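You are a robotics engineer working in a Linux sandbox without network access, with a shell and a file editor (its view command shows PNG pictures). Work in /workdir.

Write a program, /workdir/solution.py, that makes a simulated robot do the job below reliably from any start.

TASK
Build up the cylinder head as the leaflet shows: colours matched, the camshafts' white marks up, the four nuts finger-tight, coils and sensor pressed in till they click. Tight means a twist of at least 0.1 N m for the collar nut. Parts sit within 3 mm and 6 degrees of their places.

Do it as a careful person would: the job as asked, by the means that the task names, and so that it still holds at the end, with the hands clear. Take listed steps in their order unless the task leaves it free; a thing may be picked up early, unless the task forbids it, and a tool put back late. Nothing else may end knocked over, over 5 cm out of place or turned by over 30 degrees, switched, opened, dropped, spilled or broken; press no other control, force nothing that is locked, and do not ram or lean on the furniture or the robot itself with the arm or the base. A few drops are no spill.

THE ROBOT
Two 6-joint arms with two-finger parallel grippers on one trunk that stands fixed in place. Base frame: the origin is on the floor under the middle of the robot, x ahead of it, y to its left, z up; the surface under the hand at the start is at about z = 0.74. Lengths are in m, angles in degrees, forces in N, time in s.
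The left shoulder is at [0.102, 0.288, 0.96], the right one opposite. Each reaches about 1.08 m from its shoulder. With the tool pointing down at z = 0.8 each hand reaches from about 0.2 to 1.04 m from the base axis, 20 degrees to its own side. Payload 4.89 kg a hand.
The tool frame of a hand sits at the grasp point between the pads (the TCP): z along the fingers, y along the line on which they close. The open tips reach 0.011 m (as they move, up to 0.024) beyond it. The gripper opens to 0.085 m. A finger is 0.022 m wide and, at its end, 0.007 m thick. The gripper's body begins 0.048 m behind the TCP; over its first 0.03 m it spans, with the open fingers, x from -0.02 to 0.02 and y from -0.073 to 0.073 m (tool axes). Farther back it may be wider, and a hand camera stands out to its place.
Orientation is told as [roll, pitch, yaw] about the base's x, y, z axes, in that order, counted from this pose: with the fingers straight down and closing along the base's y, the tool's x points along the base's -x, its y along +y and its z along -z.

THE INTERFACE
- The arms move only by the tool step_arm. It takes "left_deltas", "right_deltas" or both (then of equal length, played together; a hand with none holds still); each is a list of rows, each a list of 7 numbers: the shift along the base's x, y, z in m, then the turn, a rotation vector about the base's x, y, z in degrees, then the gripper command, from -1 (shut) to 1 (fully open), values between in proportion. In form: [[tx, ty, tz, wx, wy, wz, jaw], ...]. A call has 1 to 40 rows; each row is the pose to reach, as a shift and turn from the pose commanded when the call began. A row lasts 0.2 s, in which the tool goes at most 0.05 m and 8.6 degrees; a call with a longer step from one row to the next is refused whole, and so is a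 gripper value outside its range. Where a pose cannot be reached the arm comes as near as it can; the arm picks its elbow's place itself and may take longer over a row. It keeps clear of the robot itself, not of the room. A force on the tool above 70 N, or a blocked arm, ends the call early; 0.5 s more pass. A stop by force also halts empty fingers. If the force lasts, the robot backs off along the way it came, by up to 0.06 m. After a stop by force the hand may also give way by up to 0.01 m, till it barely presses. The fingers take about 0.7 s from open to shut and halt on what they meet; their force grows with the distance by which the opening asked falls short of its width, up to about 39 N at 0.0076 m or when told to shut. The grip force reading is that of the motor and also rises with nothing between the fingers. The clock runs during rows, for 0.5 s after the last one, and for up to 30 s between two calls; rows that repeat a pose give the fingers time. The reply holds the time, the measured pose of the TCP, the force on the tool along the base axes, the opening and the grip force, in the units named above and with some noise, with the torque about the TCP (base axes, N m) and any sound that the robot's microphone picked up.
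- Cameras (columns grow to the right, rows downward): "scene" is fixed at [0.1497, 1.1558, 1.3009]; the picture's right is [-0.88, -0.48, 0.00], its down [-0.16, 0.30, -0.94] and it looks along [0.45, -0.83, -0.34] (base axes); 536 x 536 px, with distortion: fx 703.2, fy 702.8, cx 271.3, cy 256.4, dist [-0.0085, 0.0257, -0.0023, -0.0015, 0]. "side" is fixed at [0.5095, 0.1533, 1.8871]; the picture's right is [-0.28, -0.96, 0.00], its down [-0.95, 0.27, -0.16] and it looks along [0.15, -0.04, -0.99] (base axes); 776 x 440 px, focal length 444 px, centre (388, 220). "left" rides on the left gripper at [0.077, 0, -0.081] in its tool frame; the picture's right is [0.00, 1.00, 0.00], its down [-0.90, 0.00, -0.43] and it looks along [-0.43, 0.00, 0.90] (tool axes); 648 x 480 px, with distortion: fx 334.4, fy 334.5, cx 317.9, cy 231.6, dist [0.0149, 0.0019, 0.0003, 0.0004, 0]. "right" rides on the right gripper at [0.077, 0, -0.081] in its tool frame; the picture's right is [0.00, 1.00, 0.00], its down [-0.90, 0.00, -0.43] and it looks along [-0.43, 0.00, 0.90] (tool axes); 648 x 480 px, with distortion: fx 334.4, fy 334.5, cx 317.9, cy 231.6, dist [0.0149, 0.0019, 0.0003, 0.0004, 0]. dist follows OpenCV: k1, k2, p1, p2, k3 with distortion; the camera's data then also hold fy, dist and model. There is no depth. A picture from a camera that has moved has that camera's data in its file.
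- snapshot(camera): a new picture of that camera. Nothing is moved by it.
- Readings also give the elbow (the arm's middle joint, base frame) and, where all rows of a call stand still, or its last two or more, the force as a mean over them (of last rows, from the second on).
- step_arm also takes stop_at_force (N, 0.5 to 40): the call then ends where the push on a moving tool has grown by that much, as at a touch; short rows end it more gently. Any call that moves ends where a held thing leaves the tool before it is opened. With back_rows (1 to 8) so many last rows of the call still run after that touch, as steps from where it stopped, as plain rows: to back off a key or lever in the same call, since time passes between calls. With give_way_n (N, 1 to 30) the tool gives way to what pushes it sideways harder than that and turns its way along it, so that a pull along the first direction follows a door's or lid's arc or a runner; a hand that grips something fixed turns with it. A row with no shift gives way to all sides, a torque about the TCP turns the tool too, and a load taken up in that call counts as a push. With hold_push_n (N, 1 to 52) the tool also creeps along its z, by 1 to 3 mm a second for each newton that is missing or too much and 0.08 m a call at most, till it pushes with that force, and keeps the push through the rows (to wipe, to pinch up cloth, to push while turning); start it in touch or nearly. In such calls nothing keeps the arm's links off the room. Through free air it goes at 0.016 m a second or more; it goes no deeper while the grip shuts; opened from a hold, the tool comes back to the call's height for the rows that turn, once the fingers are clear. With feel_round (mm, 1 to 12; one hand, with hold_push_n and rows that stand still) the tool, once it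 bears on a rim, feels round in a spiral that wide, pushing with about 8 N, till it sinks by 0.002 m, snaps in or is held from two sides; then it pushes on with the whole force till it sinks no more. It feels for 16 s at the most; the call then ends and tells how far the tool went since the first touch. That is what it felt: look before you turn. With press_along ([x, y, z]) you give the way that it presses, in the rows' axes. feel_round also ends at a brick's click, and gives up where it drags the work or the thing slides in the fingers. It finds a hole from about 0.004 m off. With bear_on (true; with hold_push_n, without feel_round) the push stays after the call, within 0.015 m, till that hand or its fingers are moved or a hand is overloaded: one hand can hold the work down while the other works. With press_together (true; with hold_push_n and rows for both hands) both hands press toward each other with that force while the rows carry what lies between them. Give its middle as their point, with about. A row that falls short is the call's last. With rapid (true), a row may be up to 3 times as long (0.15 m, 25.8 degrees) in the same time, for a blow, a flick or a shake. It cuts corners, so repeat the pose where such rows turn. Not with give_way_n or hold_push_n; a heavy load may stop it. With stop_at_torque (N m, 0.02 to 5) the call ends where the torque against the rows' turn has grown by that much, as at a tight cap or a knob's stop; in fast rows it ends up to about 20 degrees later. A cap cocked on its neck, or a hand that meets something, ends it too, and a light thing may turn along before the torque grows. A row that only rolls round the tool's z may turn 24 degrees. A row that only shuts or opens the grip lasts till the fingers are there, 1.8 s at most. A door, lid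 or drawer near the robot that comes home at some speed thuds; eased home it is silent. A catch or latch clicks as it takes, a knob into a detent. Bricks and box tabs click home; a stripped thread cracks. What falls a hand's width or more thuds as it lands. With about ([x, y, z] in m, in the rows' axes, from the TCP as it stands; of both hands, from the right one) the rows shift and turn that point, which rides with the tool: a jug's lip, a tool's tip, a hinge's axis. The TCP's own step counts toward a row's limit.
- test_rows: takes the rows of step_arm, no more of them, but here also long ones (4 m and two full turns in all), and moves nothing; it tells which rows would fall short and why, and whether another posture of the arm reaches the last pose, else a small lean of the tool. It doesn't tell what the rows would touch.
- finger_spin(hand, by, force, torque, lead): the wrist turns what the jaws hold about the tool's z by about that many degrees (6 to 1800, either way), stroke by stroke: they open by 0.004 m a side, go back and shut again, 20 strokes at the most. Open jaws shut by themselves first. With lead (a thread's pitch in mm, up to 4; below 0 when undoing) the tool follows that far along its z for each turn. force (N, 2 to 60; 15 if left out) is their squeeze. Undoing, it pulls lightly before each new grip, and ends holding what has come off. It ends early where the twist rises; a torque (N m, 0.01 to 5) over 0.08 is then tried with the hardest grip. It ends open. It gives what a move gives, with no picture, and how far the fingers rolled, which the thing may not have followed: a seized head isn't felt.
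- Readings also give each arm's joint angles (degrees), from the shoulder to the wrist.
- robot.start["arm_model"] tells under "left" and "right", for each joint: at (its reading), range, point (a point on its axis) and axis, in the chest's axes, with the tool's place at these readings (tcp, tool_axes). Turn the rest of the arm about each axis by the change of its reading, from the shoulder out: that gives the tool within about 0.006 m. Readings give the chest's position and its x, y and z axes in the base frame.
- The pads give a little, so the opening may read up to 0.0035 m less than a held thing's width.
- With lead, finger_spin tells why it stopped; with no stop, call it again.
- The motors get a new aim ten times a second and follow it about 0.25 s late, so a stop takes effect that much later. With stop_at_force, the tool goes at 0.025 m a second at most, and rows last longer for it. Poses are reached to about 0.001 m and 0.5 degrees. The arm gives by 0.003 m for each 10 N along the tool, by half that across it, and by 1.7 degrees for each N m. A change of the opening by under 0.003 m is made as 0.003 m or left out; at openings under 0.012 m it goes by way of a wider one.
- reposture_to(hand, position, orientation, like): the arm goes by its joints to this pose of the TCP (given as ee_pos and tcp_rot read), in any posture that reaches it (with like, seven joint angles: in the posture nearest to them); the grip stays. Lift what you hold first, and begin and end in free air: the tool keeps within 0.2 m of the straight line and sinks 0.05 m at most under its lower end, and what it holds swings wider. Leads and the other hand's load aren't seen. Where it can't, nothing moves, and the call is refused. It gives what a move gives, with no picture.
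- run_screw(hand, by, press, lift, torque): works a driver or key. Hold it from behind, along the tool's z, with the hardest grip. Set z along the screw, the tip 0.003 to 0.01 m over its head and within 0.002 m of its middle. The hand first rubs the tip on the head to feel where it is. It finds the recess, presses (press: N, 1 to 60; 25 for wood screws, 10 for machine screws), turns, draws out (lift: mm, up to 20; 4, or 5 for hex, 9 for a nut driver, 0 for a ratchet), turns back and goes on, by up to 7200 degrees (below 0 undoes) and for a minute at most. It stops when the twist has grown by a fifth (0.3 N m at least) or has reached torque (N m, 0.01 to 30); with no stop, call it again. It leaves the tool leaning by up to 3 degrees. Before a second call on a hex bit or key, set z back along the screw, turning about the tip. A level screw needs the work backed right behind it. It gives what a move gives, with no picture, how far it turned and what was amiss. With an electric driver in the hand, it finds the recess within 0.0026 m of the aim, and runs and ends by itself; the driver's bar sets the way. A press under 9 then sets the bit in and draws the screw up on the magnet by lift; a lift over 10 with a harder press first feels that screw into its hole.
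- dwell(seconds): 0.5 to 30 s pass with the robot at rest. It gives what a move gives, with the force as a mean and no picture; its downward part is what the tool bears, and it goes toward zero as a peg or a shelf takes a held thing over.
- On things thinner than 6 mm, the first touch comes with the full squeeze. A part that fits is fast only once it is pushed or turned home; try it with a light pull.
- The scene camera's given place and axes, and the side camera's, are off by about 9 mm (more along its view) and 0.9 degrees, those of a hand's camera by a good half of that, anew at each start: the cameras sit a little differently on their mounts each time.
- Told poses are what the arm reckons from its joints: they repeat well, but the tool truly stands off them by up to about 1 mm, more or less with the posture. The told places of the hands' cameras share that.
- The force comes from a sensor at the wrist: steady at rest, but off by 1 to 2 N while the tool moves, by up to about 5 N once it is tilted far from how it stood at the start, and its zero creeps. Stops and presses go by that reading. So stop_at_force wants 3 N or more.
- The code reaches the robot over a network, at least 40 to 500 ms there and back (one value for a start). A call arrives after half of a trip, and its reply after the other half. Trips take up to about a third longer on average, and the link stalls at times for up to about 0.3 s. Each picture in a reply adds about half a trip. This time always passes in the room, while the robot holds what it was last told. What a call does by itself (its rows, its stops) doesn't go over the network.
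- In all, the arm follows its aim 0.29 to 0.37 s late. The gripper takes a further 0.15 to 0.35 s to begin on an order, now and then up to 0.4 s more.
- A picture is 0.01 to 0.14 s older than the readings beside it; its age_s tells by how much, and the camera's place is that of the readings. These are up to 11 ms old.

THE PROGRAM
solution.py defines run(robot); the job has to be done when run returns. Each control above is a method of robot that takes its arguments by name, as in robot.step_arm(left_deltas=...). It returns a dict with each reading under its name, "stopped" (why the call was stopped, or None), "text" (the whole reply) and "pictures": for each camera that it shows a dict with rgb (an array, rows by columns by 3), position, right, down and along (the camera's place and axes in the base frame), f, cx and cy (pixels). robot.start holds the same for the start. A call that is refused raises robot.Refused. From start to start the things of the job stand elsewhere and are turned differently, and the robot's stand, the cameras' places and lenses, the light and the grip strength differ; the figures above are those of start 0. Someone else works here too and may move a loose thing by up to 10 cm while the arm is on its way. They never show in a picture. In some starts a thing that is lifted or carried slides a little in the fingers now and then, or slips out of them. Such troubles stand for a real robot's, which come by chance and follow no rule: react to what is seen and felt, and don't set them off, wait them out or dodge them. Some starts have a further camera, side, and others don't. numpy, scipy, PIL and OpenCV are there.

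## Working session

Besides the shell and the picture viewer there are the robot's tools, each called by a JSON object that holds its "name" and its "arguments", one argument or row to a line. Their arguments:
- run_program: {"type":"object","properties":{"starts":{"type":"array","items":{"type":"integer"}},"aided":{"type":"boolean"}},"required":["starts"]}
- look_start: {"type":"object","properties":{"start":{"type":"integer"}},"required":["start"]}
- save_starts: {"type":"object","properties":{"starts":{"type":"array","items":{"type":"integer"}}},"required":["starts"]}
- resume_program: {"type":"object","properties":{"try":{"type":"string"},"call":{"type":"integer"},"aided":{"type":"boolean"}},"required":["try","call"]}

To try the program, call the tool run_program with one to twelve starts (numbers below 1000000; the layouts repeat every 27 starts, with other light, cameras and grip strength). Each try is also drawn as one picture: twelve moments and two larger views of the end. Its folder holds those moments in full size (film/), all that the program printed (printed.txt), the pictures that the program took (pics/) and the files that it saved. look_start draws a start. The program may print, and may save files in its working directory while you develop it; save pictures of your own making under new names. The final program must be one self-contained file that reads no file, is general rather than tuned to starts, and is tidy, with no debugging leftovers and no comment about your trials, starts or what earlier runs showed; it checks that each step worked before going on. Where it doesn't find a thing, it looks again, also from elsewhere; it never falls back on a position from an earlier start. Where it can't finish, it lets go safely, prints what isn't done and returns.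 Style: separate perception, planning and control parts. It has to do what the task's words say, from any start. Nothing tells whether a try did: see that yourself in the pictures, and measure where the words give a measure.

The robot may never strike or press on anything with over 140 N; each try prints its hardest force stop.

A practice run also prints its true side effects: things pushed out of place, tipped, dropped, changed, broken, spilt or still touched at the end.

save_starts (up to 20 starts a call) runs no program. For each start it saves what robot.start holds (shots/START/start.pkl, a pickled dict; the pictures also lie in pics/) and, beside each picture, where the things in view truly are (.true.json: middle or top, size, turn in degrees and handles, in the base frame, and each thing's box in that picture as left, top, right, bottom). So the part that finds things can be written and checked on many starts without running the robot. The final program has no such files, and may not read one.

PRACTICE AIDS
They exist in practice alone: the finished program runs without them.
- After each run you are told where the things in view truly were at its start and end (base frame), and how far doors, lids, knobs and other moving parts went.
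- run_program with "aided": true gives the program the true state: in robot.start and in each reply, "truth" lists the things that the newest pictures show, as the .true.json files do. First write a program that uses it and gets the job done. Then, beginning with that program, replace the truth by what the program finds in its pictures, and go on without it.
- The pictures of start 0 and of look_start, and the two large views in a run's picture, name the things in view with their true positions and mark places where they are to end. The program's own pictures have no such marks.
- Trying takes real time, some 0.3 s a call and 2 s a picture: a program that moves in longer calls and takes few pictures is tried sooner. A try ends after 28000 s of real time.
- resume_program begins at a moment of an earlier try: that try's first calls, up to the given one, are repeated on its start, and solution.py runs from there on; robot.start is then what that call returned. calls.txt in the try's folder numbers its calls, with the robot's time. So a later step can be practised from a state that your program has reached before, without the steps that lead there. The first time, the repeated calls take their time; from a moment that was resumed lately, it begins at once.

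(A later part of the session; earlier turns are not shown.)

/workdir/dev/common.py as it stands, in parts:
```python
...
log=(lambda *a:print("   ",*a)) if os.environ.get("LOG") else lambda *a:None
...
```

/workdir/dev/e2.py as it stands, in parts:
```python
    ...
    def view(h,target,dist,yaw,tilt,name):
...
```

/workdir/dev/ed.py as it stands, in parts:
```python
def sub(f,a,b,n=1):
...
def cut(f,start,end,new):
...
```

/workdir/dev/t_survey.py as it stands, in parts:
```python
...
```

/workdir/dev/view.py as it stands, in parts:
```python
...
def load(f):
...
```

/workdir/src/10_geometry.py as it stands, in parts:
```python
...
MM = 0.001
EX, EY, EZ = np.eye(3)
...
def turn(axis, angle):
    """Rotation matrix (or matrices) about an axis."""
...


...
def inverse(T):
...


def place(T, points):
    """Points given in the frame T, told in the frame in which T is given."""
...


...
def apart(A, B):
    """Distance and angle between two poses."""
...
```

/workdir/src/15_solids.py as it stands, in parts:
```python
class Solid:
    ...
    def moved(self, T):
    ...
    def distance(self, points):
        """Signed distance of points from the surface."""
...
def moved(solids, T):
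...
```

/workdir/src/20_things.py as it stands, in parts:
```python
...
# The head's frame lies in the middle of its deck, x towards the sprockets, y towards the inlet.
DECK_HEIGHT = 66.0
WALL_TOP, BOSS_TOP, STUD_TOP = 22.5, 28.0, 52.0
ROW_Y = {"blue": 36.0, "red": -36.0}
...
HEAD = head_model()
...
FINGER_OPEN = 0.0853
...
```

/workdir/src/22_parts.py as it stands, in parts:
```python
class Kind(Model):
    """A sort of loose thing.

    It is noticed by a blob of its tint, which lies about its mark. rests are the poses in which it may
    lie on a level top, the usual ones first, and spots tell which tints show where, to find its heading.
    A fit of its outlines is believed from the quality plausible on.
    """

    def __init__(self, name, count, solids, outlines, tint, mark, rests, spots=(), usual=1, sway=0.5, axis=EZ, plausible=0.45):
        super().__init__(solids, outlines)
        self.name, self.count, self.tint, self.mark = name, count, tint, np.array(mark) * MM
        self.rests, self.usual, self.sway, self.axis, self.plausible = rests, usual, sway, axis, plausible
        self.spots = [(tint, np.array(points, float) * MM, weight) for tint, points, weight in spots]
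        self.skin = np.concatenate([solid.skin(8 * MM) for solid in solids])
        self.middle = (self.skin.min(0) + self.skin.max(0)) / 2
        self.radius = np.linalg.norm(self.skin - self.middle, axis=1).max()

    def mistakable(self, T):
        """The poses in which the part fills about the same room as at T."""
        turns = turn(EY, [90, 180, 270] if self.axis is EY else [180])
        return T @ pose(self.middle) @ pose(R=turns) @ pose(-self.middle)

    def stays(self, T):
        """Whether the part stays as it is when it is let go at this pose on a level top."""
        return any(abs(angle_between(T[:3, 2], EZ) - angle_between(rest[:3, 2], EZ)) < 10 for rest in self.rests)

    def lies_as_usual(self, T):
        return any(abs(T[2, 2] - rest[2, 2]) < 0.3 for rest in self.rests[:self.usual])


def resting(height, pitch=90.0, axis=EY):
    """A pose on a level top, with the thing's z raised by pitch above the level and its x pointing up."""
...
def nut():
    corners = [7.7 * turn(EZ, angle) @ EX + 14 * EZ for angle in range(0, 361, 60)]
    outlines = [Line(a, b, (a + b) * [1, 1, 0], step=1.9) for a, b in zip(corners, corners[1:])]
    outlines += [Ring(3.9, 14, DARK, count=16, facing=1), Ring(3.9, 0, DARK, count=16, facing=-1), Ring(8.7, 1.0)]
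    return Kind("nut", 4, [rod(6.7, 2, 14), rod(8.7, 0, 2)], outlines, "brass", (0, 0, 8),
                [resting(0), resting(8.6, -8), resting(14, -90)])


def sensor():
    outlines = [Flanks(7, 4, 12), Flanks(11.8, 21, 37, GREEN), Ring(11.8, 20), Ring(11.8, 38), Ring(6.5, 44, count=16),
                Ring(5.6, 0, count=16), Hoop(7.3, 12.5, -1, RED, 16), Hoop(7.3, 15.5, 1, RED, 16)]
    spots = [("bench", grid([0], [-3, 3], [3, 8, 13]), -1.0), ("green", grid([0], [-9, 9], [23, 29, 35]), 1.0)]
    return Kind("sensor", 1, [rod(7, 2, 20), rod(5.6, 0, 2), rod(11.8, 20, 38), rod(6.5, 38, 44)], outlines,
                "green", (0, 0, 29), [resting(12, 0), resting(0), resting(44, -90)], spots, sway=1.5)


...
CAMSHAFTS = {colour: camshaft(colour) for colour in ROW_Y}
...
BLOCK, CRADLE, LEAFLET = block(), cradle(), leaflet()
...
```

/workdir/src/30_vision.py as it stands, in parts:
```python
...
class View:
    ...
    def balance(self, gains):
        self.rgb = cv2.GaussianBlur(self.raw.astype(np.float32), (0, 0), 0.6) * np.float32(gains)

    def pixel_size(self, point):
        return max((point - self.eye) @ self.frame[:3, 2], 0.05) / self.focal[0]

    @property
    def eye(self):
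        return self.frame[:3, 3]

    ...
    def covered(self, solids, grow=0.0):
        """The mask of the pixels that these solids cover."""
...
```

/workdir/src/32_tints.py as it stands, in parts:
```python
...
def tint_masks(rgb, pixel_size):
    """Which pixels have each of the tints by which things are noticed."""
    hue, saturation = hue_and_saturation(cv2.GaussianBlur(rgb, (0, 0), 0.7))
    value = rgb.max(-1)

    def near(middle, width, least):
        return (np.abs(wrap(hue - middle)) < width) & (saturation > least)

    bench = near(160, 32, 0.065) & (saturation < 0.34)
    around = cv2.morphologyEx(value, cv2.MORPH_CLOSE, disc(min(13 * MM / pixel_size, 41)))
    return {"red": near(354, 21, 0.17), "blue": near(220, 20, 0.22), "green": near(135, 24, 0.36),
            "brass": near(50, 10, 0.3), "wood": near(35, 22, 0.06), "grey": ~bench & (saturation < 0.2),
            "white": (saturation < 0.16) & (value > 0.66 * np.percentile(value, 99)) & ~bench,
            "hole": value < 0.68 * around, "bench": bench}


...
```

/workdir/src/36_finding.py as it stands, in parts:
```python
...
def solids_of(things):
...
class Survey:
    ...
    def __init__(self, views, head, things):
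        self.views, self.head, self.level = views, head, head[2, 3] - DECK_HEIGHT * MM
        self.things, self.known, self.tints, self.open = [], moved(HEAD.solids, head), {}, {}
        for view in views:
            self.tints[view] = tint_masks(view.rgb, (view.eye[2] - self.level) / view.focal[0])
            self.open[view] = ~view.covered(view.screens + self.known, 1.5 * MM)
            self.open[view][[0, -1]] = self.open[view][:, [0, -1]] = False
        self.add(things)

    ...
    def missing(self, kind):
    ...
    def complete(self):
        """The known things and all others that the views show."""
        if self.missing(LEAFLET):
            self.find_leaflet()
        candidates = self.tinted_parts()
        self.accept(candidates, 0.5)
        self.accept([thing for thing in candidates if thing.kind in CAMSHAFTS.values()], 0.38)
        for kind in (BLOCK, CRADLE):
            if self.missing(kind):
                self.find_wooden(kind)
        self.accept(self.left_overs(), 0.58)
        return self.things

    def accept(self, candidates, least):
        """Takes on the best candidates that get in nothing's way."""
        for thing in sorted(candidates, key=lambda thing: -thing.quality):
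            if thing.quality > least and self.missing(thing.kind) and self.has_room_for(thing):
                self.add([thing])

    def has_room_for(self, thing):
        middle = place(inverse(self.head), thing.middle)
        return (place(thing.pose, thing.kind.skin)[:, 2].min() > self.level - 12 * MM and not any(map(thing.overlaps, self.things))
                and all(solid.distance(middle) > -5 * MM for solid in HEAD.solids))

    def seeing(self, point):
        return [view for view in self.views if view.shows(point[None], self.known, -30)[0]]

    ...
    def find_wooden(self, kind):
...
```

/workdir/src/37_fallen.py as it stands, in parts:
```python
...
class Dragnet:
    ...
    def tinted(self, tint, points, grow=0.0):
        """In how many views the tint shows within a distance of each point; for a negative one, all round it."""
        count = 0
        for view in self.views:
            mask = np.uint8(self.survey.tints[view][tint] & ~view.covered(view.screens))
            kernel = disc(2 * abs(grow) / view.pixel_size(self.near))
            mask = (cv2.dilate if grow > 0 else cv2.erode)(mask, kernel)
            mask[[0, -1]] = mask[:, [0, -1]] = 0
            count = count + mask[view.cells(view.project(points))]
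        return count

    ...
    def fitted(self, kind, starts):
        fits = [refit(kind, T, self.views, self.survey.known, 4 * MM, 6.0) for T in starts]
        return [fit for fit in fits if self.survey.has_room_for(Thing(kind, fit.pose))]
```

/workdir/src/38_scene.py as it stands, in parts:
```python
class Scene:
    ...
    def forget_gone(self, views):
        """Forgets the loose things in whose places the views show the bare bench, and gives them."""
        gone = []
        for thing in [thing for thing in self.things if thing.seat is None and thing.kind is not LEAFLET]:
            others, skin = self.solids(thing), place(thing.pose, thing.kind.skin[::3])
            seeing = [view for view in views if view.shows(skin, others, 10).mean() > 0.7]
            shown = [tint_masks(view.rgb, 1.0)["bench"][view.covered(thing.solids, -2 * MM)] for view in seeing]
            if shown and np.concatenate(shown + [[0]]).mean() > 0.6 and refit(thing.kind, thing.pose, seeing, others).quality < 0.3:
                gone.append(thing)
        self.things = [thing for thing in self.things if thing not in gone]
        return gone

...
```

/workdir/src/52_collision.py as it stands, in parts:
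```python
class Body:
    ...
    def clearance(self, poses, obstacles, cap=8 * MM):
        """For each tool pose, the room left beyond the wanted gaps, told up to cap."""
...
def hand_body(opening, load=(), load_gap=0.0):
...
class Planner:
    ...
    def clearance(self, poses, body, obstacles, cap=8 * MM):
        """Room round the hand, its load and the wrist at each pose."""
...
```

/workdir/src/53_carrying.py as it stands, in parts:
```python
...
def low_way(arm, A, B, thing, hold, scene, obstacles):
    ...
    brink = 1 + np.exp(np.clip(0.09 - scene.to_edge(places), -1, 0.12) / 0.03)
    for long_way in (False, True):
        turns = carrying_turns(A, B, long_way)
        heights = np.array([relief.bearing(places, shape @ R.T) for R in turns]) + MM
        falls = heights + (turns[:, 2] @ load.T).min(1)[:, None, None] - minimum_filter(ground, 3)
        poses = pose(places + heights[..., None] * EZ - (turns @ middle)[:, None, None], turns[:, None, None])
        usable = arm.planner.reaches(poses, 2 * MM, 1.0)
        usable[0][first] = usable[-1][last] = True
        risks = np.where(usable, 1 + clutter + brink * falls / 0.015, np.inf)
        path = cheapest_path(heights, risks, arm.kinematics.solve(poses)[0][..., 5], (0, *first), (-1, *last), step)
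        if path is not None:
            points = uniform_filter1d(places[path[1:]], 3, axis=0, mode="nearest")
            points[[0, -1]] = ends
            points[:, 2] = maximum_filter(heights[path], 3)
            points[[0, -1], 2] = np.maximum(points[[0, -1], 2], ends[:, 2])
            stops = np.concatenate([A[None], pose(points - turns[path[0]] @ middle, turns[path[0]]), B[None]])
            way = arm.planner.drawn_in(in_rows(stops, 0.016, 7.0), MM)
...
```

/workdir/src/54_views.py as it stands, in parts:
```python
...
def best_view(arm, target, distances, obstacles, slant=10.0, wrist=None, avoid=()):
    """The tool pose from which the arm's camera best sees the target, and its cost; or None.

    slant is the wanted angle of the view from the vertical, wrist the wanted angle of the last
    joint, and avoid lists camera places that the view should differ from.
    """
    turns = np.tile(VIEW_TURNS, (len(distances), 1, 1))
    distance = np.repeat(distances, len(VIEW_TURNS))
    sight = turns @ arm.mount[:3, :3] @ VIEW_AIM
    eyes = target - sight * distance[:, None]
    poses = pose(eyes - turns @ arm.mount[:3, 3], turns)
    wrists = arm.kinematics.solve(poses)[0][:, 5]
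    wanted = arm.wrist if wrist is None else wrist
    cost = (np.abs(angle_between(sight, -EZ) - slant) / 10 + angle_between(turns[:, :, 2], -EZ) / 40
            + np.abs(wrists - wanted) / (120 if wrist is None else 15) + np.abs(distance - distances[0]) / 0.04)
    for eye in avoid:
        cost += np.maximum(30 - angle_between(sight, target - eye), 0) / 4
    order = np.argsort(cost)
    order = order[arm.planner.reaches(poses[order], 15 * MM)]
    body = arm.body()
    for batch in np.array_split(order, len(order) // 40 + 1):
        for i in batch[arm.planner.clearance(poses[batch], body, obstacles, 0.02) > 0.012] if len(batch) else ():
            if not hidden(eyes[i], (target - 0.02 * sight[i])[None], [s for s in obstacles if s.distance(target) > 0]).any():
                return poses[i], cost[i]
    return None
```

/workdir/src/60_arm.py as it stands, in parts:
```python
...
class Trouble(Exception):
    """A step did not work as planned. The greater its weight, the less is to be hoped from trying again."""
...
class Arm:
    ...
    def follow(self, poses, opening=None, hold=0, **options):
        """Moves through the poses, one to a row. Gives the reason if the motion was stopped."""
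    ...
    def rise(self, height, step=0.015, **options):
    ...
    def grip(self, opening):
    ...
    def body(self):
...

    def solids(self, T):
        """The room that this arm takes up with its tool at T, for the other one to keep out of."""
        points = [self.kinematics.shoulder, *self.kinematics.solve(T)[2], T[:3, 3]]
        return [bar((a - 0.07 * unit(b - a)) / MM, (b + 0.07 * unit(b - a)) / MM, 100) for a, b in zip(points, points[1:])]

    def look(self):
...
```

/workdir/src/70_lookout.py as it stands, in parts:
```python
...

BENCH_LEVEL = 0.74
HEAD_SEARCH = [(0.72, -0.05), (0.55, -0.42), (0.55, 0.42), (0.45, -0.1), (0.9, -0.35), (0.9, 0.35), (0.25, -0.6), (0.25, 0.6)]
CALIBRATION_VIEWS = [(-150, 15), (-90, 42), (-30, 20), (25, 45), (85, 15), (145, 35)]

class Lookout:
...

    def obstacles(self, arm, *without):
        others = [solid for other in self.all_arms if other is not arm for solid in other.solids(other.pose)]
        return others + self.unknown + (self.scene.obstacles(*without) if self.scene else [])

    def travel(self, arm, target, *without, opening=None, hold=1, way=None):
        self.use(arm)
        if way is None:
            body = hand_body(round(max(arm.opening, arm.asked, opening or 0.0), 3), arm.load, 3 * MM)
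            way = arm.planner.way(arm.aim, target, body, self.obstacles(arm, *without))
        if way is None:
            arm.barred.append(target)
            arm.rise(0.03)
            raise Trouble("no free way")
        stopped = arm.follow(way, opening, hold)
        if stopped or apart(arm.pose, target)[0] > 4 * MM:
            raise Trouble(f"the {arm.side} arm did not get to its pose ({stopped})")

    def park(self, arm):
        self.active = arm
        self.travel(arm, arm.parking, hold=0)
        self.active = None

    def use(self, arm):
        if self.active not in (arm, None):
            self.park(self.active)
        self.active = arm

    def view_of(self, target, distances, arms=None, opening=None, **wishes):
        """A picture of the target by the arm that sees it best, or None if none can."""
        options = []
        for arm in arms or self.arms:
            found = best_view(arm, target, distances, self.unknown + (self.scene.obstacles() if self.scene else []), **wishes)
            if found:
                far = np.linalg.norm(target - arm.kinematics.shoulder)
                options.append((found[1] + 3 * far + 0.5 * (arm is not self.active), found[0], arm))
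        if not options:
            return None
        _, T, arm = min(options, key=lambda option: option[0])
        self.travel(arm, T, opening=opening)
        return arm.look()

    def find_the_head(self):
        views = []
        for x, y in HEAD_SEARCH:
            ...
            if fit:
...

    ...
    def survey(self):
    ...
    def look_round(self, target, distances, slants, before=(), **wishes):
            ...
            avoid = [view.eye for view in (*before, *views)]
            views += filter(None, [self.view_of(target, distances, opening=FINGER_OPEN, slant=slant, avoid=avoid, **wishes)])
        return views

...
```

```bash
cd /workdir && cat src/56_grasps.py
```

```text
def grasp(point, pitch, width, cost, lead=0.0, aside=0.0, frame=np.eye(3)):
    """A way to hold a part: the tool's pose in the part's frame, the part's width there and a cost.

    The pads close along the frame's y, and the fingers point along its -z, turned by pitch about y.
    The fingertips reach lead mm beyond the point, and the point lies aside mm off their middle.
    """
    R = frame @ turn(EY, pitch) @ TOOL_DOWN
    return pose(np.array(point) * MM + R @ [aside * MM, 0, lead * MM - fingertip(width * MM)], R), width * MM, cost


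def upright_grasps(width, lows, pitches):
    """Grasps of a round part from above, with the fingertips' lower corners at these heights and costs."""
    return [grasp((0, 0, low + (11 - abs(aside)) * abs(np.sin(np.radians(pitch)))), pitch, width,
                  cost + (pitch / 22) ** 2, aside=aside)
            for low, cost in lows for pitch in pitches for aside in [np.clip(pitch / 6, -6, 6)]]


class Handling:
    """How a kind of part is held and fitted.

    spins are the turns about its z that leave it as it is, and skews the angles by which the pads may
    meet it askew. stages are poses in which it may be put down on the way to its seat, the nearest to
    that first; from some it tips over. It is looked at in the hand at pauses mm above its entry, enters
    its seat from entry mm above, under a push in N, and is in once it stands less than stand mm above.
    A move that costs more than fair is better made by way of a stage.
    """

    def __init__(self, grasps, spins, stages, entry, stand, fair, skews=(0,), release=6.0, push=6.0, pauses=(8,)):
        holds, widths, costs = zip(*grasps)
        self.holds, self.widths, self.costs = np.array(holds), np.array(widths), np.array(costs)
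        self.spins, self.skews = pose(R=turn(EZ, np.array(spins, float))), np.array(skews, float)
        self.stages, self.entry, self.stand = stages, entry * MM, stand * MM
        self.fair, self.release, self.push, self.pauses = fair, release * MM, push, np.array(pauses) * MM


ALL_ROUND = range(0, 360, 15)
SIDEWAYS = turn(EY, 90)


def tappet_handling(kind, width):
    grasps = upright_grasps(width, [(16.3, 0.0), (8, 0.3)], both_ways([0, 12, 24, 36, 46]))
    grasps += [grasp((0, 0, 17), pitch, width, 2.5, aside=aside) for pitch in both_ways([0, 6]) for aside in (-7, 0, 7)]
    grasps += [grasp((0, 0, 12), pitch, width, 3.0 + 1 / lead, lead) for pitch in both_ways(range(45, 181, 15)) for lead in (1.5, 6)]
    grasps += [grasp((0, 0, 12), 0, 24, 4.0, lead, frame=turn(EX, way)) for way in (-90, 90) for lead in (-4, 4)]
    grasps += [grasp((0, 0, 7.7), 180, width, 3.0)]
    return Handling(grasps, ALL_ROUND, kind.rests, 15, 6, 2.8, both_ways([0, 10, 20]), push=8.0)


def camshaft_handling(kind):
    grasps = [grasp((0, 0, 0), pitch, 18.4, min(abs(roll) / 30, 2) ** 2 + abs(roll) / 300 + (pitch / 14) ** 2 + (8 - lead) / 6, lead,
                    frame=turn(EZ, roll) @ SIDEWAYS @ turn(EZ, flip))
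              for roll in both_ways([0, 5, 10, 16, 24, 34, 46, *range(60, 181, 15)]) for flip in (0, 180)
              for pitch in both_ways([0, 5, 15] if abs(roll) < 65 else [0, 10]) for lead in (7, 4.5)]
    rolls = sorted(both_ways(range(25, 180, 25)), key=abs)
    stages = kind.rests[:2] + [rest @ pose(R=turn(EZ, roll)) for rest in kind.rests[:2] for roll in rolls]
    return Handling(grasps, [0], stages, 10, 4, 4.0, release=3.5, push=8.0)


def bridge_handling():
    grasps = [grasp((0, along, low + 11 * abs(np.sin(np.radians(pitch)))), pitch, 20,
                    (pitch / 22) ** 2 + abs(along) / 25 + (along / 40) ** 4 + low / 15, frame=turn(EZ, 90))
              for pitch in both_ways([0, 12, 24, 36]) for along in both_ways([0, 22, 45, 60]) for low in (12.3, 8, 4)]
    grasps += [grasp((0, along, 10), pitch, 20, 5 + abs(along) / 25, 3 - abs(pitch) / 15, frame=turn(EY, roll) @ turn(EZ, 90))
               for roll in (0, 90, 180, 270) for pitch in both_ways([0, 20, 40, 50]) for along in both_ways([0, 16, 56])]
    grasps += [grasp((0, along, 10), 0, 20, 7 + abs(along) / 25, -3.5, frame=turn(EY, roll) @ turn(EZ, 90))
               for roll in (90, 180, 270) for along in both_ways([0, 12])]
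    stages = [resting(0), resting(6.4, 50), resting(10, 0), resting(20.5, -40), resting(20, -90)]
    return Handling(grasps, [0, 180], stages, STUD_TOP - WALL_TOP, 5, 3.6, both_ways([0, 8, 16, 24, 32]))


def nut_handling():
    grasps = upright_grasps(14.4, [(5, 0.0)], both_ways([0, 2, 4, 6, 12, 24, 36, 46, 56]))
    grasps += [grasp((0, 0, 9), pitch, 14.4, 6.0, lead, 5 * np.sign(pitch)) for pitch in both_ways([68, 80, 92, 104]) for lead in (1, 4)]
    grasps += [grasp((0, 0, 2), pitch, 17.4, 7.0, lead) for pitch in both_ways(range(90, 181, 15)) for lead in (2, 5)]
    stages = [resting(0), resting(8, 65), resting(11, 55), resting(12, -8), resting(17, -28), resting(14, -90)]
    return Handling(grasps, ALL_ROUND, stages, 9.5, 8.7, 3.0, both_ways([0, 12]), push=4.0)


def stem_handling(kind, width, start, middle, entry, stem, along_stem, pauses):
    """For a part that lies on the bench and goes upright into a hole."""
    grasps = [grasp((0, 0, start), pitch, width, (pitch / 40) ** 2) for pitch in both_ways([0, 15, 30, 37, 45, 52])]
    grasps += [grasp((0, 0, middle), pitch, width, 1.0, 5) for pitch in both_ways([65, 78, 90, 102, 115, 128])]
    grasps += [grasp((0, 0, z), pitch, stem, 4.0 + 1 / lead, lead)
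               for z in along_stem for pitch in both_ways([65, 90, 115, 135]) for lead in (2, 4)]
    return Handling(grasps, ALL_ROUND, [kind.rests[0], kind.rests[2]], entry, 6, 4.8, both_ways([0, 12, 24]), pauses=pauses)


HANDLING = {TAPPETS["blue"]: tappet_handling(TAPPETS["blue"], 28), TAPPETS["red"]: tappet_handling(TAPPETS["red"], 25),
            **{kind: camshaft_handling(kind) for kind in CAMSHAFTS.values()}, BRIDGE: bridge_handling(), NUT: nut_handling(),
            SENSOR: stem_handling(SENSOR, 23.6, 24.5, 29, 20, 14, (6,), (8,)),
            COIL: stem_handling(COIL, 30, 78, 85, 29, 19.5, (12, 28, 45, 62), (52, 8))}
ROLLING_GRASPS = [grasp((0, 0, z), pitch, width, cost + (pitch / 14) ** 2, 5, frame=SIDEWAYS @ turn(EZ, flip))
                  for z, width, cost, pitches in ((0, 18.4, 0.0, [0, 10, 20]), (114, 52, 1.0, [0]))
                  for pitch in both_ways(pitches) for flip in (0, 180)]


class Move:
    """A planned transfer of a part by one arm. It is taken at a tool pose, and then held at hold in its own frame."""

    def __init__(self, arm, cost, hold, width, take, opening, goal):
        self.arm, self.cost, self.hold, self.width = arm, cost, hold, width
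        self.take, self.opening, self.goal = take, opening, goal


def drawn_back(poses, height, slanting=18 * MM):
    """Tool poses this much higher. The first stretch lies in the plane of the pads, so that they slide off a part."""
    across, slanting = poses[..., :3, 1], min(height, slanting)
    return shifted(poses, slanting * unit(EZ - across[..., 2:] * across) + (height - slanting) * EZ)


def rate(arm, poses, opening, obstacles, rise, slanting=0.0):
    """The costs of coming down to these tool poses from this much higher; infinite where it can't be done."""
    planner, body = arm.planner, hand_body(round(opening, 3))
    costs = np.full(len(poses), np.inf)
    lean = angle_between(poses[:, :3, 2], -EZ)
    keep = np.flatnonzero((lean < 66) & planner.reaches(poses, 3 * MM) & planner.reaches(shifted(poses, rise * EZ), MM))
    room = np.full(len(poses), 4 * MM)
    for height in np.unique([0.0, 0.008, 0.018, 0.032, 0.05, max(rise, 0.05)]):
        if len(keep):
            path = planner.drawn_in(drawn_back(poses[keep], height, slanting), 2 * MM)
            room[keep] = np.minimum(room[keep], planner.clearance(path, body, obstacles, 4 * MM))
            keep = keep[room[keep] > -1.2 * MM]
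    joints, spare, _ = arm.kinematics.solve(poses[keep])
    costs[keep] = (lean[keep] / 50 + (1 - room[keep] / (4 * MM)) / 2 + np.maximum(-room[keep], 0) / MM
                   + np.maximum(0.04 - spare, 0) / 0.06 + np.maximum(6 * MM - spare, 0) / MM + np.maximum(spare - 0.54, 0) / 0.05
                   + np.abs(joints[:, 5]) / 400 + np.maximum(np.abs(joints[:, 5]) - 150, 0) / 40)
    for T in arm.barred:
        near = np.linalg.norm(poses[:, :3, 3] - T[:3, 3], axis=1) < 0.012
        costs += 1.5 * near * (np.einsum("nij,ij->n", poses[:, :3, :3], T[:3, :3]) > 2.9)
    return costs


class Choices:
    """The cheapest tool pose for each way to hold a part that lies at T, worked out when first asked for."""

    def __init__(self, arm, kind, T, obstacles, taking, seated=False):
        self.arm, self.handling, self.T, self.obstacles = arm, HANDLING[kind], T, obstacles
        self.kind, self.taking, self.seated, self.known = kind, taking, seated, {}
        self.own = moved(kind.solids, T)

    def __getitem__(self, style):
        if style not in self.known:
            self.known[style] = self.taken(style) if self.taking else self.left(style)
        return self.known[style]

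    def taken(self, style):
        handling, width = self.handling, self.handling.widths[style]
        pads = pose((fingertip(width) - 4 * MM) * EZ)
        skews = pads @ pose(R=turn(EX, handling.skews)) @ inverse(pads)
        spins = np.repeat(handling.spins, len(skews), axis=0)
        poses = self.T @ spins @ handling.holds[style] @ np.tile(skews, (len(handling.spins), 1, 1))
        extra = np.tile((handling.skews / 9) ** 2, len(handling.spins))
        options = []
        for gap, cost in ((16 * MM, 0.0), (9 * MM, 0.6), (5 * MM, 2.0)):
            costs = rate(self.arm, poses, width + gap, self.obstacles + self.own, 0.02, 18 * MM) + extra + cost
            best = np.argmin(costs)
            options.append((costs[best], self.T @ spins[best], poses[best], width + gap))
            if costs[best] < 1.0 + cost:
                break
        return min(options, key=lambda option: option[0])

    def left(self, style):
        handling, hold = self.handling, self.handling.holds[style]
        poses = self.T @ handling.spins @ hold
        rise = handling.entry + 0.012 if self.seated else 0.02
        costs = rate(self.arm, poses, handling.widths[style] + handling.release, self.obstacles, rise)
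        costs += self.seated * (angle_between(poses[:, :3, 2], -EZ) / 50) ** 2
        if self.seated and self.kind is NUT:
            lean = angle_between(hold[:3, 2], -EZ)
            costs += np.abs(self.arm.kinematics.solve(poses)[0][:, 5]) / 100 + (lean / 4 if lean < 7 else np.inf)
        best = np.argmin(costs)
        return costs[best], self.T @ handling.spins[best]


def cheapest_move(picks, drops, limit=np.inf):
    """The cheapest transfer between two sets of choices of one arm, or None."""
    handling, best = picks.handling, None
    for style in np.argsort(handling.costs, kind="stable"):
        cost = handling.costs[style]
        if cost >= limit:
            break
        if cost + picks.known.get(style, [0])[0] < limit and cost + drops[style][0] < limit \
                and cost + drops[style][0] + picks[style][0] < limit:
            limit = cost + drops[style][0] + picks[style][0]
            _, T, take, opening = picks[style]
            best = Move(picks.arm, limit, handling.holds[style], handling.widths[style], take, opening, drops[style][1])
    return best


def surroundings(scene, arms, arm, *without):
    """What an arm has to keep clear of while the other one is parked."""
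    return scene.obstacles(*without) + [solid for other in arms if other is not arm for solid in other.solids(other.parking)]


def plan_reach(scene, arms, thing, poses, opening, extra=0.0):
    """The arm and the one of these tool poses at a part in the head that suit best; or None."""
    options = [(rate(arm, poses, opening, surroundings(scene, arms, arm, thing), 0.02) + extra + 0.3 * i, arm) for i, arm in enumerate(arms)]
    costs, arm = min(options, key=lambda option: option[0].min())
    return (arm, poses[np.argmin(costs)]) if np.isfinite(costs.min()) else None


def plan_press(scene, arms, thing):
    """The arm and its tool pose with the shut fingertips on top of a part that sits home; or None."""
    top = place(scene.head @ thing.seat.pose, thing.kind.skin[:, 2].max() * EZ)
    turns = orientations((0, 6, 12), 15)
    poses = pose(top - fingertip(0.0) * turns[:, :, 2], turns)
    return plan_reach(scene, arms, thing, poses, 0.0, angle_between(turns[:, :, 2], -EZ) / 4)


def plan_spin(scene, arms, thing):
    """The arm and its tool pose with the open fingers round a nut that stands on its stud; or None."""
    handling = HANDLING[NUT]
    holds = (handling.spins[:, None] @ handling.holds[handling.costs < 0.1]).reshape(-1, 4, 4)
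    poses = pose(place(scene.head, thing.seat.pose[:3, 3]) * [1, 1, 0] + thing.pose[2, 3] * EZ) @ holds
    return plan_reach(scene, arms, thing, poses, 0.024, angle_between(poses[:, :3, 2], -EZ) / 4)


def plan_roll(scene, arms, thing):
    """The arm, its opening and its tool poses in a stroke that rolls a seated camshaft towards marks up; or None."""
    roll = signed_angle(thing.pose[:3, 0], EZ, thing.pose[:3, 2])
    leans, best, least = np.arange(-45.0, 46.0, 3.0), None, np.inf
    for limit, arm, (hold, width, cost) in product((40, 20, 10), arms, ROLLING_GRASPS):
        stroke = np.linspace(0, np.clip(roll, -limit, limit), int(min(abs(roll), limit) / 4) + 2)
        poses = thing.pose @ pose(R=turn(EZ, roll + np.add.outer(leans, stroke).ravel())) @ hold
        cost += abs(roll / stroke[-1]) + 0.3 * arms.index(arm)
        if cost < least:
            costs = rate(arm, poses, width + 5 * MM, surroundings(scene, arms, arm, thing), 0.02, 18 * MM)
            costs = cost + costs.reshape(len(leans), -1).max(1)
            if costs.min() < least:
                best, least = (arm, width + 5 * MM, np.split(poses, len(leans))[np.argmin(costs)]), costs.min()
    return best


def sliding_ways(scene, thing):
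    """The level shifts by which a part can slide to where it has more room, with their costs."""
    skin, solids = place(thing.pose, thing.kind.skin), scene.solids(thing)
    lengths = np.arange(0.0, 0.25, 0.01)
    for way in turn(EZ, heading(thing.pose[:3, :3] @ thing.kind.axis) + np.arange(0, 360, 15)) @ EX:
        tracks = skin + lengths[:, None, None] * way
        room = np.min([solid.distance(tracks).min(1) for solid in solids], axis=0)
        inside = scene.to_edge(tracks).min(1)
        free = np.logical_and.accumulate((room > min(room[0], 0.0) - 3 * MM) & (inside > min(inside[0] - 2 * MM, 0.04)))
        costs = np.where(free & (lengths > 0.015), lengths / 0.05 + np.maximum(0.025 - room, 0.0) / 0.006, np.inf)
        if np.isfinite(costs.min()):
            yield costs.min(), lengths[np.argmin(costs)] * way


def plan_shove(scene, arms, thing):
    """The arm, its tool pose with the shut fingertips behind a part, and the shift that frees the part; or None."""
    skin, turns = place(thing.pose, thing.kind.skin) - thing.middle, orientations((0, 15, 30, 45), 30)
    best, least = None, np.inf
    for cost, shift in sorted(sliding_ways(scene, thing), key=lambda option: option[0]):
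        way, aside = unit(shift), np.cross(EZ, unit(shift))
        rear = skin[np.abs(skin @ aside) < 9 * MM]
        rear = rear[rear @ way < np.min(rear @ way) + 8 * MM]
        heights = np.linspace(rear[:, 2].min() + 3 * MM, rear[:, 2].max() - 4 * MM, 3)
        tips = thing.middle + (grid([np.min(rear @ way) / MM - 15], [-7, 0, 7], heights / MM) * MM) @ np.array([way, aside, EZ])
        poses = pose(tips[:, None] - fingertip(0.0) * turns[:, :, 2], turns).reshape(-1, 4, 4)
        extra = cost + np.repeat(np.abs((tips - thing.middle) @ aside) / 0.01 + (tips[:, 2] - tips[:, 2].min()) / 0.01, len(turns))
        for arm in arms if cost < least else ():
            obstacles = surroundings(scene, arms, arm, thing)
            costs = extra + rate(arm, poses, 0.0, obstacles + thing.solids, 0.02)
            for i in np.argsort(costs)[:40]:
                stroke = shifted(np.tile(poses[i], (12, 1, 1)), np.linspace(0, 1, 12)[:, None] * (shift + 8 * MM * way))
                if costs[i] < least and np.isfinite(rate(arm, stroke, 0.0, obstacles, 0.02)).all():
                    best, least = (arm, poses[i], shift + 8 * MM * way), costs[i]
    return best


def plan_move(scene, arms, thing, seat):
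    """The transfer that brings a part to its seat, or else to a place on the bench from which it gets there better.

    Gives the move and whether it ends at the seat; None if the part can't be taken.
    """
    kind, handling = thing.kind, HANDLING[thing.kind]

    def choices(T, taking, seated=False):
        return {arm: Choices(arm, kind, T, surroundings(scene, arms, arm, thing), taking, seated) for arm in arms}

    def cheapest(sources, targets, limit):
        best = None
        for arm in arms:
            best = cheapest_move(sources[arm], targets[arm], best.cost - 0.3 if best else limit) or best
        return best

    picks, seats = choices(thing.pose, True), choices(scene.head @ seat.pose, False, True)
    direct = cheapest(picks, seats, np.inf)
    if direct and (direct.cost < handling.fair or thing.seat):
        return direct, True
    if not any(np.isfinite(picks[arm][style][0]) for style in range(len(handling.holds)) for arm in arms):
        return None
    best, total = None, direct.cost - 1.0 if direct else np.inf
    ready = sum(stage[2, :3] @ handling.stages[0][2, :3] > 0.99 for stage in handling.stages)
    for T in (T for stage in handling.stages[:ready] for T in stopovers(scene, arms, thing, stage)):
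        first = cheapest(picks, choices(T, False), np.inf)
        second = first and cheapest(choices(T, True), seats, total)
        if second and second.cost + first.cost / 5 < total:
            best, total = first, second.cost + first.cost / 5
            if second.cost < handling.fair - 1.0:
                break
    if best or direct:
        return (best, False) if best else (direct, True)
    for stage in handling.stages[ready:]:
        for T in stopovers(scene, arms, thing, stage, 2):
            first = cheapest(picks, choices(T, False), np.inf)
            if first:
                return first, False
    return None


def plan_put_down(scene, arms, arm, thing, hold, width):
    """A pose on the bench in which the arm can leave the part as it holds it; or None."""
    handling, obstacles = HANDLING[thing.kind], surroundings(scene, arms, arm, thing)
    for stage in handling.stages:
        for T in stopovers(scene, [arm], thing, stage):
            poses = T @ handling.spins
            costs = rate(arm, poses @ hold, width + handling.release, obstacles, 0.02)
            if np.isfinite(costs.min()):
                return poses[np.argmin(costs)]
    return None


def stopovers(scene, arms, thing, rest, count=5):
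    """Poses in which a part may be put down in this rest, the handiest first. A level camshaft goes into the cradle."""
    if thing.kind in CAMSHAFTS.values() and abs(rest[2, 2]) < 0.01:
        return cradle_places(scene, thing, rest)
    return bench_places(scene, arms, thing, rest, count)


def cradle_places(scene, thing, rest):
    for cradle, y, yaw in product(scene.loose(CRADLE), ROW_Y.values(), (0, 180)):
        T = cradle.pose @ pose(y * MM * EY, turn(EZ, yaw)) @ rest
        if min(solid.distance(place(T, thing.kind.skin)).min() for solid in scene.solids(thing, cradle)) > 5 * MM:
            yield T


def bench_places(scene, arms, thing, rest, count):
    kind, spots = thing.kind, scene.free_spots(0.035)
    if not len(spots):
        return
    reach = np.array([np.linalg.norm((spots - arm.kinematics.shoulder)[:, :2], axis=1) for arm in arms])
    solids = scene.solids(thing)
    room = np.min([solid.distance(spots + 0.01 * EZ) for solid in solids], axis=0)
    costs = np.abs(reach.max(0) - 0.6) / 0.15 - np.minimum(room, 0.09) / 0.03 - np.minimum(scene.to_edge(spots), 0.1) / 0.04
    for _ in range(count):
        spot = spots[np.argmin(costs)]
        costs[np.linalg.norm(spots - spot, axis=1) < 0.08] += 10
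        for yaw in [0] if abs(rest[2, 2]) > 0.999 and kind is not BRIDGE else range(0, 360, 45):
            T = pose(spot, turn(EZ, yaw)) @ pose(-place(rest, kind.middle) * [1, 1, 0]) @ rest
            points = place(T, kind.skin)
            if min(solid.distance(points).min() for solid in solids) > 0.015 and scene.to_edge(points).min() > 0.02:
                yield T
```

```bash
cd /workdir && cat src/50_kinematics.py; grep "^\[ 1[3-5]" runs/016_start44/log.txt | cut -c1-420 | head -5; python3 - <<'E'
import pickle
s=pickle.load(open('/workdir/shots/17/start.pkl','rb')); print([ (k,v) for k,v in s.items() if 'elbow' in k or 'chest' in k])
E
```

```text
class Kinematics:
    """Closed-form inverse kinematics of one arm, with the elbow up."""

    JOINTS = [0, 1, 3, 4, 5, 6]

    def __init__(self, start, side):
        model = start["arm_model"][side]
        chest = pose(start["chest position"], np.array(start["chest axes"]).T)
        points = place(chest, np.array(model["point"])[self.JOINTS])
        axes = np.array(model["axis"])[self.JOINTS] @ chest[:3, :3].T
        tool = chest @ pose(model["tcp"], np.array(model["tool_axes"]).T)
        across, along_tool = axes[1], tool[:3, 2]
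        flat = points - np.outer(points @ across, across)
        self.shoulder = points[0]
        self.limits = np.array(model["range"])[self.JOINTS]
        self.upper = np.linalg.norm(flat[2] - flat[1])
        self.fore = np.linalg.norm(flat[3] - flat[2])
        self.tool_length = (tool[:3, 3] - points[4]) @ along_tool
        wrist = tool[:3, 3] - self.tool_length * along_tool
        self.offset = (wrist - self.shoulder) @ across
        self.wrist_link = np.linalg.norm(wrist - points[4])
        self.branch = np.sign(np.cross(along_tool, across) @ (wrist - points[4]))
        self.signs = np.sign([axes[0][2], 1.0, axes[2] @ across, axes[3] @ across,
                              axes[4] @ (wrist - points[4]), axes[5] @ along_tool])
        self.zero = np.array(model["at"])[self.JOINTS] - self.signs * self._angles(tool)[0]

    def _angles(self, T):
        along_tool = T[..., :3, 2]
        wrist = T[..., :3, 3] - self.tool_length * along_tool
        out = wrist - self.shoulder
        radius = np.maximum(np.hypot(out[..., 0], out[..., 1]), abs(self.offset) + MM)
        azimuth = np.arctan2(out[..., 1], out[..., 0]) - np.arcsin(self.offset / radius)
        ahead = np.stack([np.cos(azimuth), np.sin(azimuth), 0 * azimuth], -1)
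        across = np.cross(EZ, ahead)
        link = self.branch * unit(np.cross(along_tool, across))
        end = out - self.wrist_link * link
        x, z = dot(end, ahead), end[..., 2]
        span = np.hypot(x, z)
        bend = np.arccos(np.clip((span ** 2 - self.upper ** 2 - self.fore ** 2) / (2 * self.upper * self.fore), -1, 1))
        upper = np.arctan2(x, z) - np.arctan2(self.fore * np.sin(bend), self.upper + self.fore * np.cos(bend))
        link_pitch = np.arctan2(-link[..., 2], dot(link, ahead)) + np.pi / 2
        angles = np.stack([np.degrees(azimuth), np.degrees(upper), np.degrees(bend), np.degrees(link_pitch - upper - bend),
                           signed_angle(across, along_tool, link), signed_angle(link, T[..., :3, 0], along_tool)], -1)
        elbow = self.shoulder + self.upper * (np.sin(upper)[..., None] * ahead + np.cos(upper)[..., None] * EZ)
        fore_end = self.shoulder + x[..., None] * ahead + z[..., None] * EZ
        return angles, self.upper + self.fore - span, np.stack([elbow, fore_end, self.shoulder + end, wrist], -2)

    def solve(self, T):
        """Joint angles, the reach to spare, and the points elbow, forearm's end, first and second wrist."""
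        angles, spare, points = self._angles(T)
        joints = self.zero + self.signs * angles
        joints[..., 5] = wrap(joints[..., 5])
        return joints, spare, points


[ 13   34.5]     .  r 6  [ 330.1 -626.  1077. ] [  1.3  14.  -39.7] F [-0.2 -0.8  1.4] T [ 0.06 -0.1   0.  ] w 85.1 0.1 
[ 14   34.5]     . look right 4
[ 15   39.7]     .  r 23  [ 256.7  105.6 1077. ] [-2.9 12.7 74.8] F [-0.2 -0.6 -0.6] T [ 0.07 -0.08 -0.01] w 85.1 0.1 right hand out of reach, approached as far as the arm can: row 21 (row 21: the arm would meet the other arm; short by 0.012 m and 2.0 degrees)
[('left_elbow', [0.178, 0.3539, 1.3631]), ('right_elbow', [-0.016, -0.368, 1.3748]), ('chest position', [-0.0002, 0.0001, 0.9602]), ('chest axes', [[1.0, -0.0002, 0.0], [0.0002, 1.0, 0.0], [0.0, 0.0, 1.0]])]
```

```bash
cd /workdir && cat > /tmp/e.py <<'E'
exec(open('dev/ed.py').read())
# tints cached on the view, looser brass, colour share
sub('src/20_things.py','DECK_HEIGHT = 66.0\n','BENCH_LEVEL = 0.74\nDECK_HEIGHT = 66.0\n')
sub('src/70_lookout.py','BENCH_LEVEL = 0.74\n','')
sub('src/30_vision.py','''        self.rgb = cv2.GaussianBlur(self.raw.astype(np.float32), (0, 0), 0.6) * np.float32(gains)
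''','''        self.rgb = cv2.GaussianBlur(self.raw.astype(np.float32), (0, 0), 0.6) * np.float32(gains)
        self._tints = None

    @property
    def tints(self):
        self._tints = self._tints or tint_masks(self.rgb, (self.eye[2] - BENCH_LEVEL) / self.focal[0])
        return self._tints
''')
sub('src/32_tints.py','"brass": near(50, 10, 0.3)','"brass": near(54, 14, 0.15)')
sub('src/36_finding.py','self.things, self.known, self.tints, self.open = [], moved(HEAD.solids, head), {}, {}','self.things, self.known, self.open = [], moved(HEAD.solids, head), {}')
sub('src/36_finding.py','            self.tints[view] = tint_masks(view.rgb, (view.eye[2] - self.level) / view.focal[0])\n','')
s=open('src/36_finding.py').read().replace('self.tints[view]','view.tints'); open('src/36_finding.py','w').write(s)
sub('src/37_fallen.py','self.survey.tints[view]','view.tints')
sub('src/38_scene.py','tint_masks(view.rgb, 1.0)["bench"]','view.tints["bench"]')
sub('src/22_parts.py','''    A fit of its outlines is believed from the quality plausible on.
''','''    A fit of its outlines is believed from the quality plausible on, if its tint fills at least this share of it.
''')
sub('src/22_parts.py','usual=1, sway=0.5, axis=EZ, plausible=0.45):','usual=1, sway=0.5, axis=EZ,\n                 plausible=0.45, share=0.0):')
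sub('src/22_parts.py','self.axis, self.plausible = rests, usual, sway, axis, plausible','self.axis, self.plausible, self.share = rests, usual, sway, axis, plausible, share')
sub('src/22_parts.py','[resting(0), resting(8.6, -8), resting(14, -90)])','[resting(0), resting(8.6, -8), resting(14, -90)], share=0.2)')
sub('src/22_parts.py','spots, sway=1.5)','spots, sway=1.5, share=0.12)')
cut('src/36_finding.py','    def has_room_for(self, thing):','    def seeing(self','''    def admits(self, thing):
        """Whether a candidate has its tint, gets in nothing's way and is not a picture on the leaflet."""
        skin, middle = place(thing.pose, thing.kind.skin), place(inverse(self.head), thing.middle)
        height = skin[:, 2].min() - self.level
        leaflet = solids_of(other for other in self.things if other.kind is LEAFLET)
        if height < -12 * MM or any(map(thing.overlaps, self.things)) or any(solid.distance(middle) < -5 * MM for solid in HEAD.solids):
            return False
        if height > 5 * MM and any(solid.distance(skin).min() < 12 * MM for solid in leaflet):
            return False
        tinted = [view.tints[thing.kind.tint][view.covered(thing.solids) & ~view.covered(view.screens)] for view in self.seeing(thing.middle)]
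        return np.concatenate(tinted + [[0]]).mean() >= thing.kind.share

''')
sub('src/36_finding.py','self.has_room_for(thing)','self.admits(thing)')
sub('src/37_fallen.py','self.survey.has_room_for(','self.survey.admits(')
sub('src/36_finding.py','''        self.accept([thing for thing in candidates if thing.kind in CAMSHAFTS.values()], 0.38)
        for kind in (BLOCK, CRADLE):
            if self.missing(kind):
                self.find_wooden(kind)
''','''        self.accept([thing for thing in candidates if thing.kind in CAMSHAFTS.values()], 0.38)
        for kind in (BLOCK, CRADLE):
            if self.missing(kind):
                self.find_wooden(kind)
        self.accept([thing for thing in candidates if thing.kind.share], 0.38)
''')
# negative weights
sub('src/53_carrying.py','brink * falls / 0.015','brink * np.maximum(falls, 0.0) / 0.015')
# fingers and views
sub('src/54_views.py','    body = arm.body()\n','    body = hand_body(FINGER_OPEN)\n')
sub('src/54_views.py','''    order = np.argsort(cost)
''','''    order = np.argsort(cost + 3.0 * arm.is_barred(poses, 0.05))
''')
sub('src/56_grasps.py','''    for T in arm.barred:
        near = np.linalg.norm(poses[:, :3, 3] - T[:3, 3], axis=1) < 0.012
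        costs += 1.5 * near * (np.einsum("nij,ij->n", poses[:, :3, :3], T[:3, :3]) > 2.9)
    return costs
''','''    return costs + 1.5 * arm.is_barred(poses, 0.012)
''')
sub('src/60_arm.py','''    def solids(self, T):''','''    def is_barred(self, poses, within):
        """How often something has gone wrong within this distance of each pose, with the tool turned about alike."""
        return sum((np.linalg.norm(poses[:, :3, 3] - T[:3, 3], axis=1) < within)
                   * (np.einsum("nij,ij->n", poses[:, :3, :3], T[:3, :3]) > 2.9) * 1.0 for T in self.barred)

    def solids(self, T):''')
cut('src/70_lookout.py','    def obstacles(self, arm','    def park(self','''    def obstacles(self, arm, *without):
        """What an arm has to keep clear of once it is its turn."""
        others = [solid for other in self.all_arms if other is not arm
                  for solid in other.solids(other.parking if other is self.active else other.pose)]
        return others + self.unknown + (self.scene.obstacles(*without) if self.scene else [])

    def set_fingers(self, arm, opening):
        """Opens or shuts the empty fingers, after rising as far as it takes to give them room."""
        if abs(opening - arm.opening) > 3 * MM:
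            column, obstacles = arm.planner.column(arm.aim, arm.aim[2, 3] + 0.08), self.obstacles(arm)
            passed = OPENINGS[(OPENINGS > min(opening, arm.opening) - 0.01) & (OPENINGS < max(opening, arm.opening) + 0.01)]
            room = np.min([arm.planner.clearance(column, hand_body(width), obstacles, 2 * MM) for width in passed], axis=0)
            arm.follow(column[1:np.argmax(room) + 1])
            arm.grip(opening)

    def travel(self, arm, target, *without, opening=None, hold=1, way=None):
        self.use(arm)
        if opening is not None:
            self.set_fingers(arm, opening)
        if way is None:
            way = arm.planner.way(arm.aim, target, arm.body(), self.obstacles(arm, *without))
        if way is None:
            arm.barred.append(target)
            arm.rise(0.03)
            raise Trouble("no free way")
        stopped = arm.follow(way, opening, hold)
        if stopped or apart(arm.pose, target)[0] > 4 * MM:
            arm.barred.append(target)
            raise Trouble(f"the {arm.side} arm did not get to its pose ({stopped})")

''')
cut('src/70_lookout.py','    def view_of(self','    def find_the_head','''    def view_of(self, target, distances, arms=None, **wishes):
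        """A picture of the target by the arm that sees it best, or None if none can."""
        for _ in range(3):
            options = []
            for arm in arms or self.arms:
                found = best_view(arm, target, distances, self.obstacles(arm), **wishes)
                if found:
                    far = np.linalg.norm(target - arm.kinematics.shoulder)
                    options.append((found[1] + 3 * far + 0.5 * (arm is not self.active), found[0], arm))
            if not options:
                break
            _, T, arm = min(options, key=lambda option: option[0])
            try:
                self.travel(arm, T, opening=FINGER_OPEN)
                return arm.look()
            except Trouble as trouble:
                log('TROUBLE on the way to a view', trouble)  #dev
                continue
        return None

''')
sub('src/70_lookout.py','distances, opening=FINGER_OPEN, slant=slant','distances, slant=slant')
sub('src/70_lookout.py','CALIBRATION_VIEWS =','OPENINGS = np.array([0.0, 0.018, 0.036, 0.054, 0.07, FINGER_OPEN])\nCALIBRATION_VIEWS =')
sub('src/54_views.py','''    order = np.argsort(cost + 3.0 * arm.is_barred(poses, 0.05))
''','''    cost += 3.0 * arm.is_barred(poses, 0.05)
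    order = np.argsort(cost)
''')
E
python3 /tmp/e.py && (python3 dev/t_survey.py 0 2 > /tmp/s0.txt & python3 dev/t_survey.py 1 2 > /tmp/s1.txt; wait); sort /tmp/s0.txt /tmp/s1.txt | sed 's/low.*\]\( \|$\)\(FALSE\|MISS\|$\)/\2/' | cut -c5-120
```

```text
start11 9 6 nuts [0.59] MISS nut
start12 6 6 nuts [0.48, 0.6, 0.69, 0.7] 
start18 6 7 nuts [0.77, 0.78, 0.79, 0.8] 
start5 8 6 nuts [0.59, 0.59, 0.6, 0.65] 
start6 7 7 nuts [0.65, 0.69, 0.69, 0.76] MISS red tappet
start9 7 7 nuts [0.59, 0.64, 0.66, 0.68] 
start19 8 7 nuts [0.69, 0.71, 0.74, 0.78] FALSE blue camshaft [937. 263. 771.] q0.64 d12 FALSE cradle [916. 256. 755
start20 8 7 nuts [0.59, 0.64, 0.65, 0.78] 
start21 9 8 nuts [0.63, 0.63, 0.65, 0.73] 
start22 8 6 nuts [0.43, 0.51, 0.56, 0.56] 
start23 9 6 nuts [0.55, 0.59, 0.65] MISS blue tappet MISS nut
start24 6 6 nuts [0.71, 0.72, 0.75, 0.77] 
start26 7 7 nuts [0.77, 0.79, 0.82, 0.84] 
start28 8 6 nuts [0.63, 0.68, 0.73, 0.76] 
start29 6 7 nuts [0.66, 0.66, 0.67, 0.72] MISS bridge
start30 7 7 nuts [0.73, 0.79, 0.83, 0.87] 
start31 8 8 nuts [0.47, 0.7, 0.81, 0.85] 
start32 8 7 nuts [0.69, 0.7, 0.72, 0.73] 
start33 8 6 nuts [0.67, 0.76, 0.8, 0.82] MISS red tappet
start1 7 6 nuts [0.53, 0.58, 0.65, 0.69] 
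start2 7 6 nuts [0.74, 0.79, 0.79, 0.83] MISS red tappet
start3 5 6 nuts [0.68, 0.74, 0.8, 0.8] 
start5 9 7 nuts [0.63, 0.64, 0.64, 0.67] 
start34 7 7 nuts [0.42, 0.64, 0.67, 0.73] 
start35 8 8 nuts [0.64, 0.67, 0.72, 0.74] 
start37 6 6 nuts [0.63, 0.65, 0.67, 0.78] FALSE red tappet [ 637. -138.  752.] q0.77 d196
start40 8 6 nuts [0.71, 0.72, 0.74, 0.74] FALSE coil [ 726. -420.  754.] q0.80 d273
start41 11 7 nuts [0.53, 0.58, 0.65, 0.68] 
start42 9 7 nuts [0.52, 0.63, 0.66, 0.84] MISS coil
start43 8 7 nuts [0.44, 0.48, 0.68, 0.72] 
start47 10 7 nuts [0.47, 0.61, 0.65, 0.73] 
start52 9 7 nuts [0.46, 0.47, 0.67, 0.77] 
start55 13 6 nuts [0.56, 0.58, 0.6, 0.6] 
start57 6 6 nuts [0.77, 0.83, 0.84, 0.87] 
```

```bash
cd /workdir && export CAL=1 && (python3 dev/t_survey.py 0 2 > /tmp/s0.txt & python3 dev/t_survey.py 1 2 > /tmp/s1.txt; wait); sort /tmp/s0.txt /tmp/s1.txt | cut -c5-190
```

```text
Still running in the background as job /tmp/bash_jobs.1000/61292b1bcbcc (pid 6310).
```

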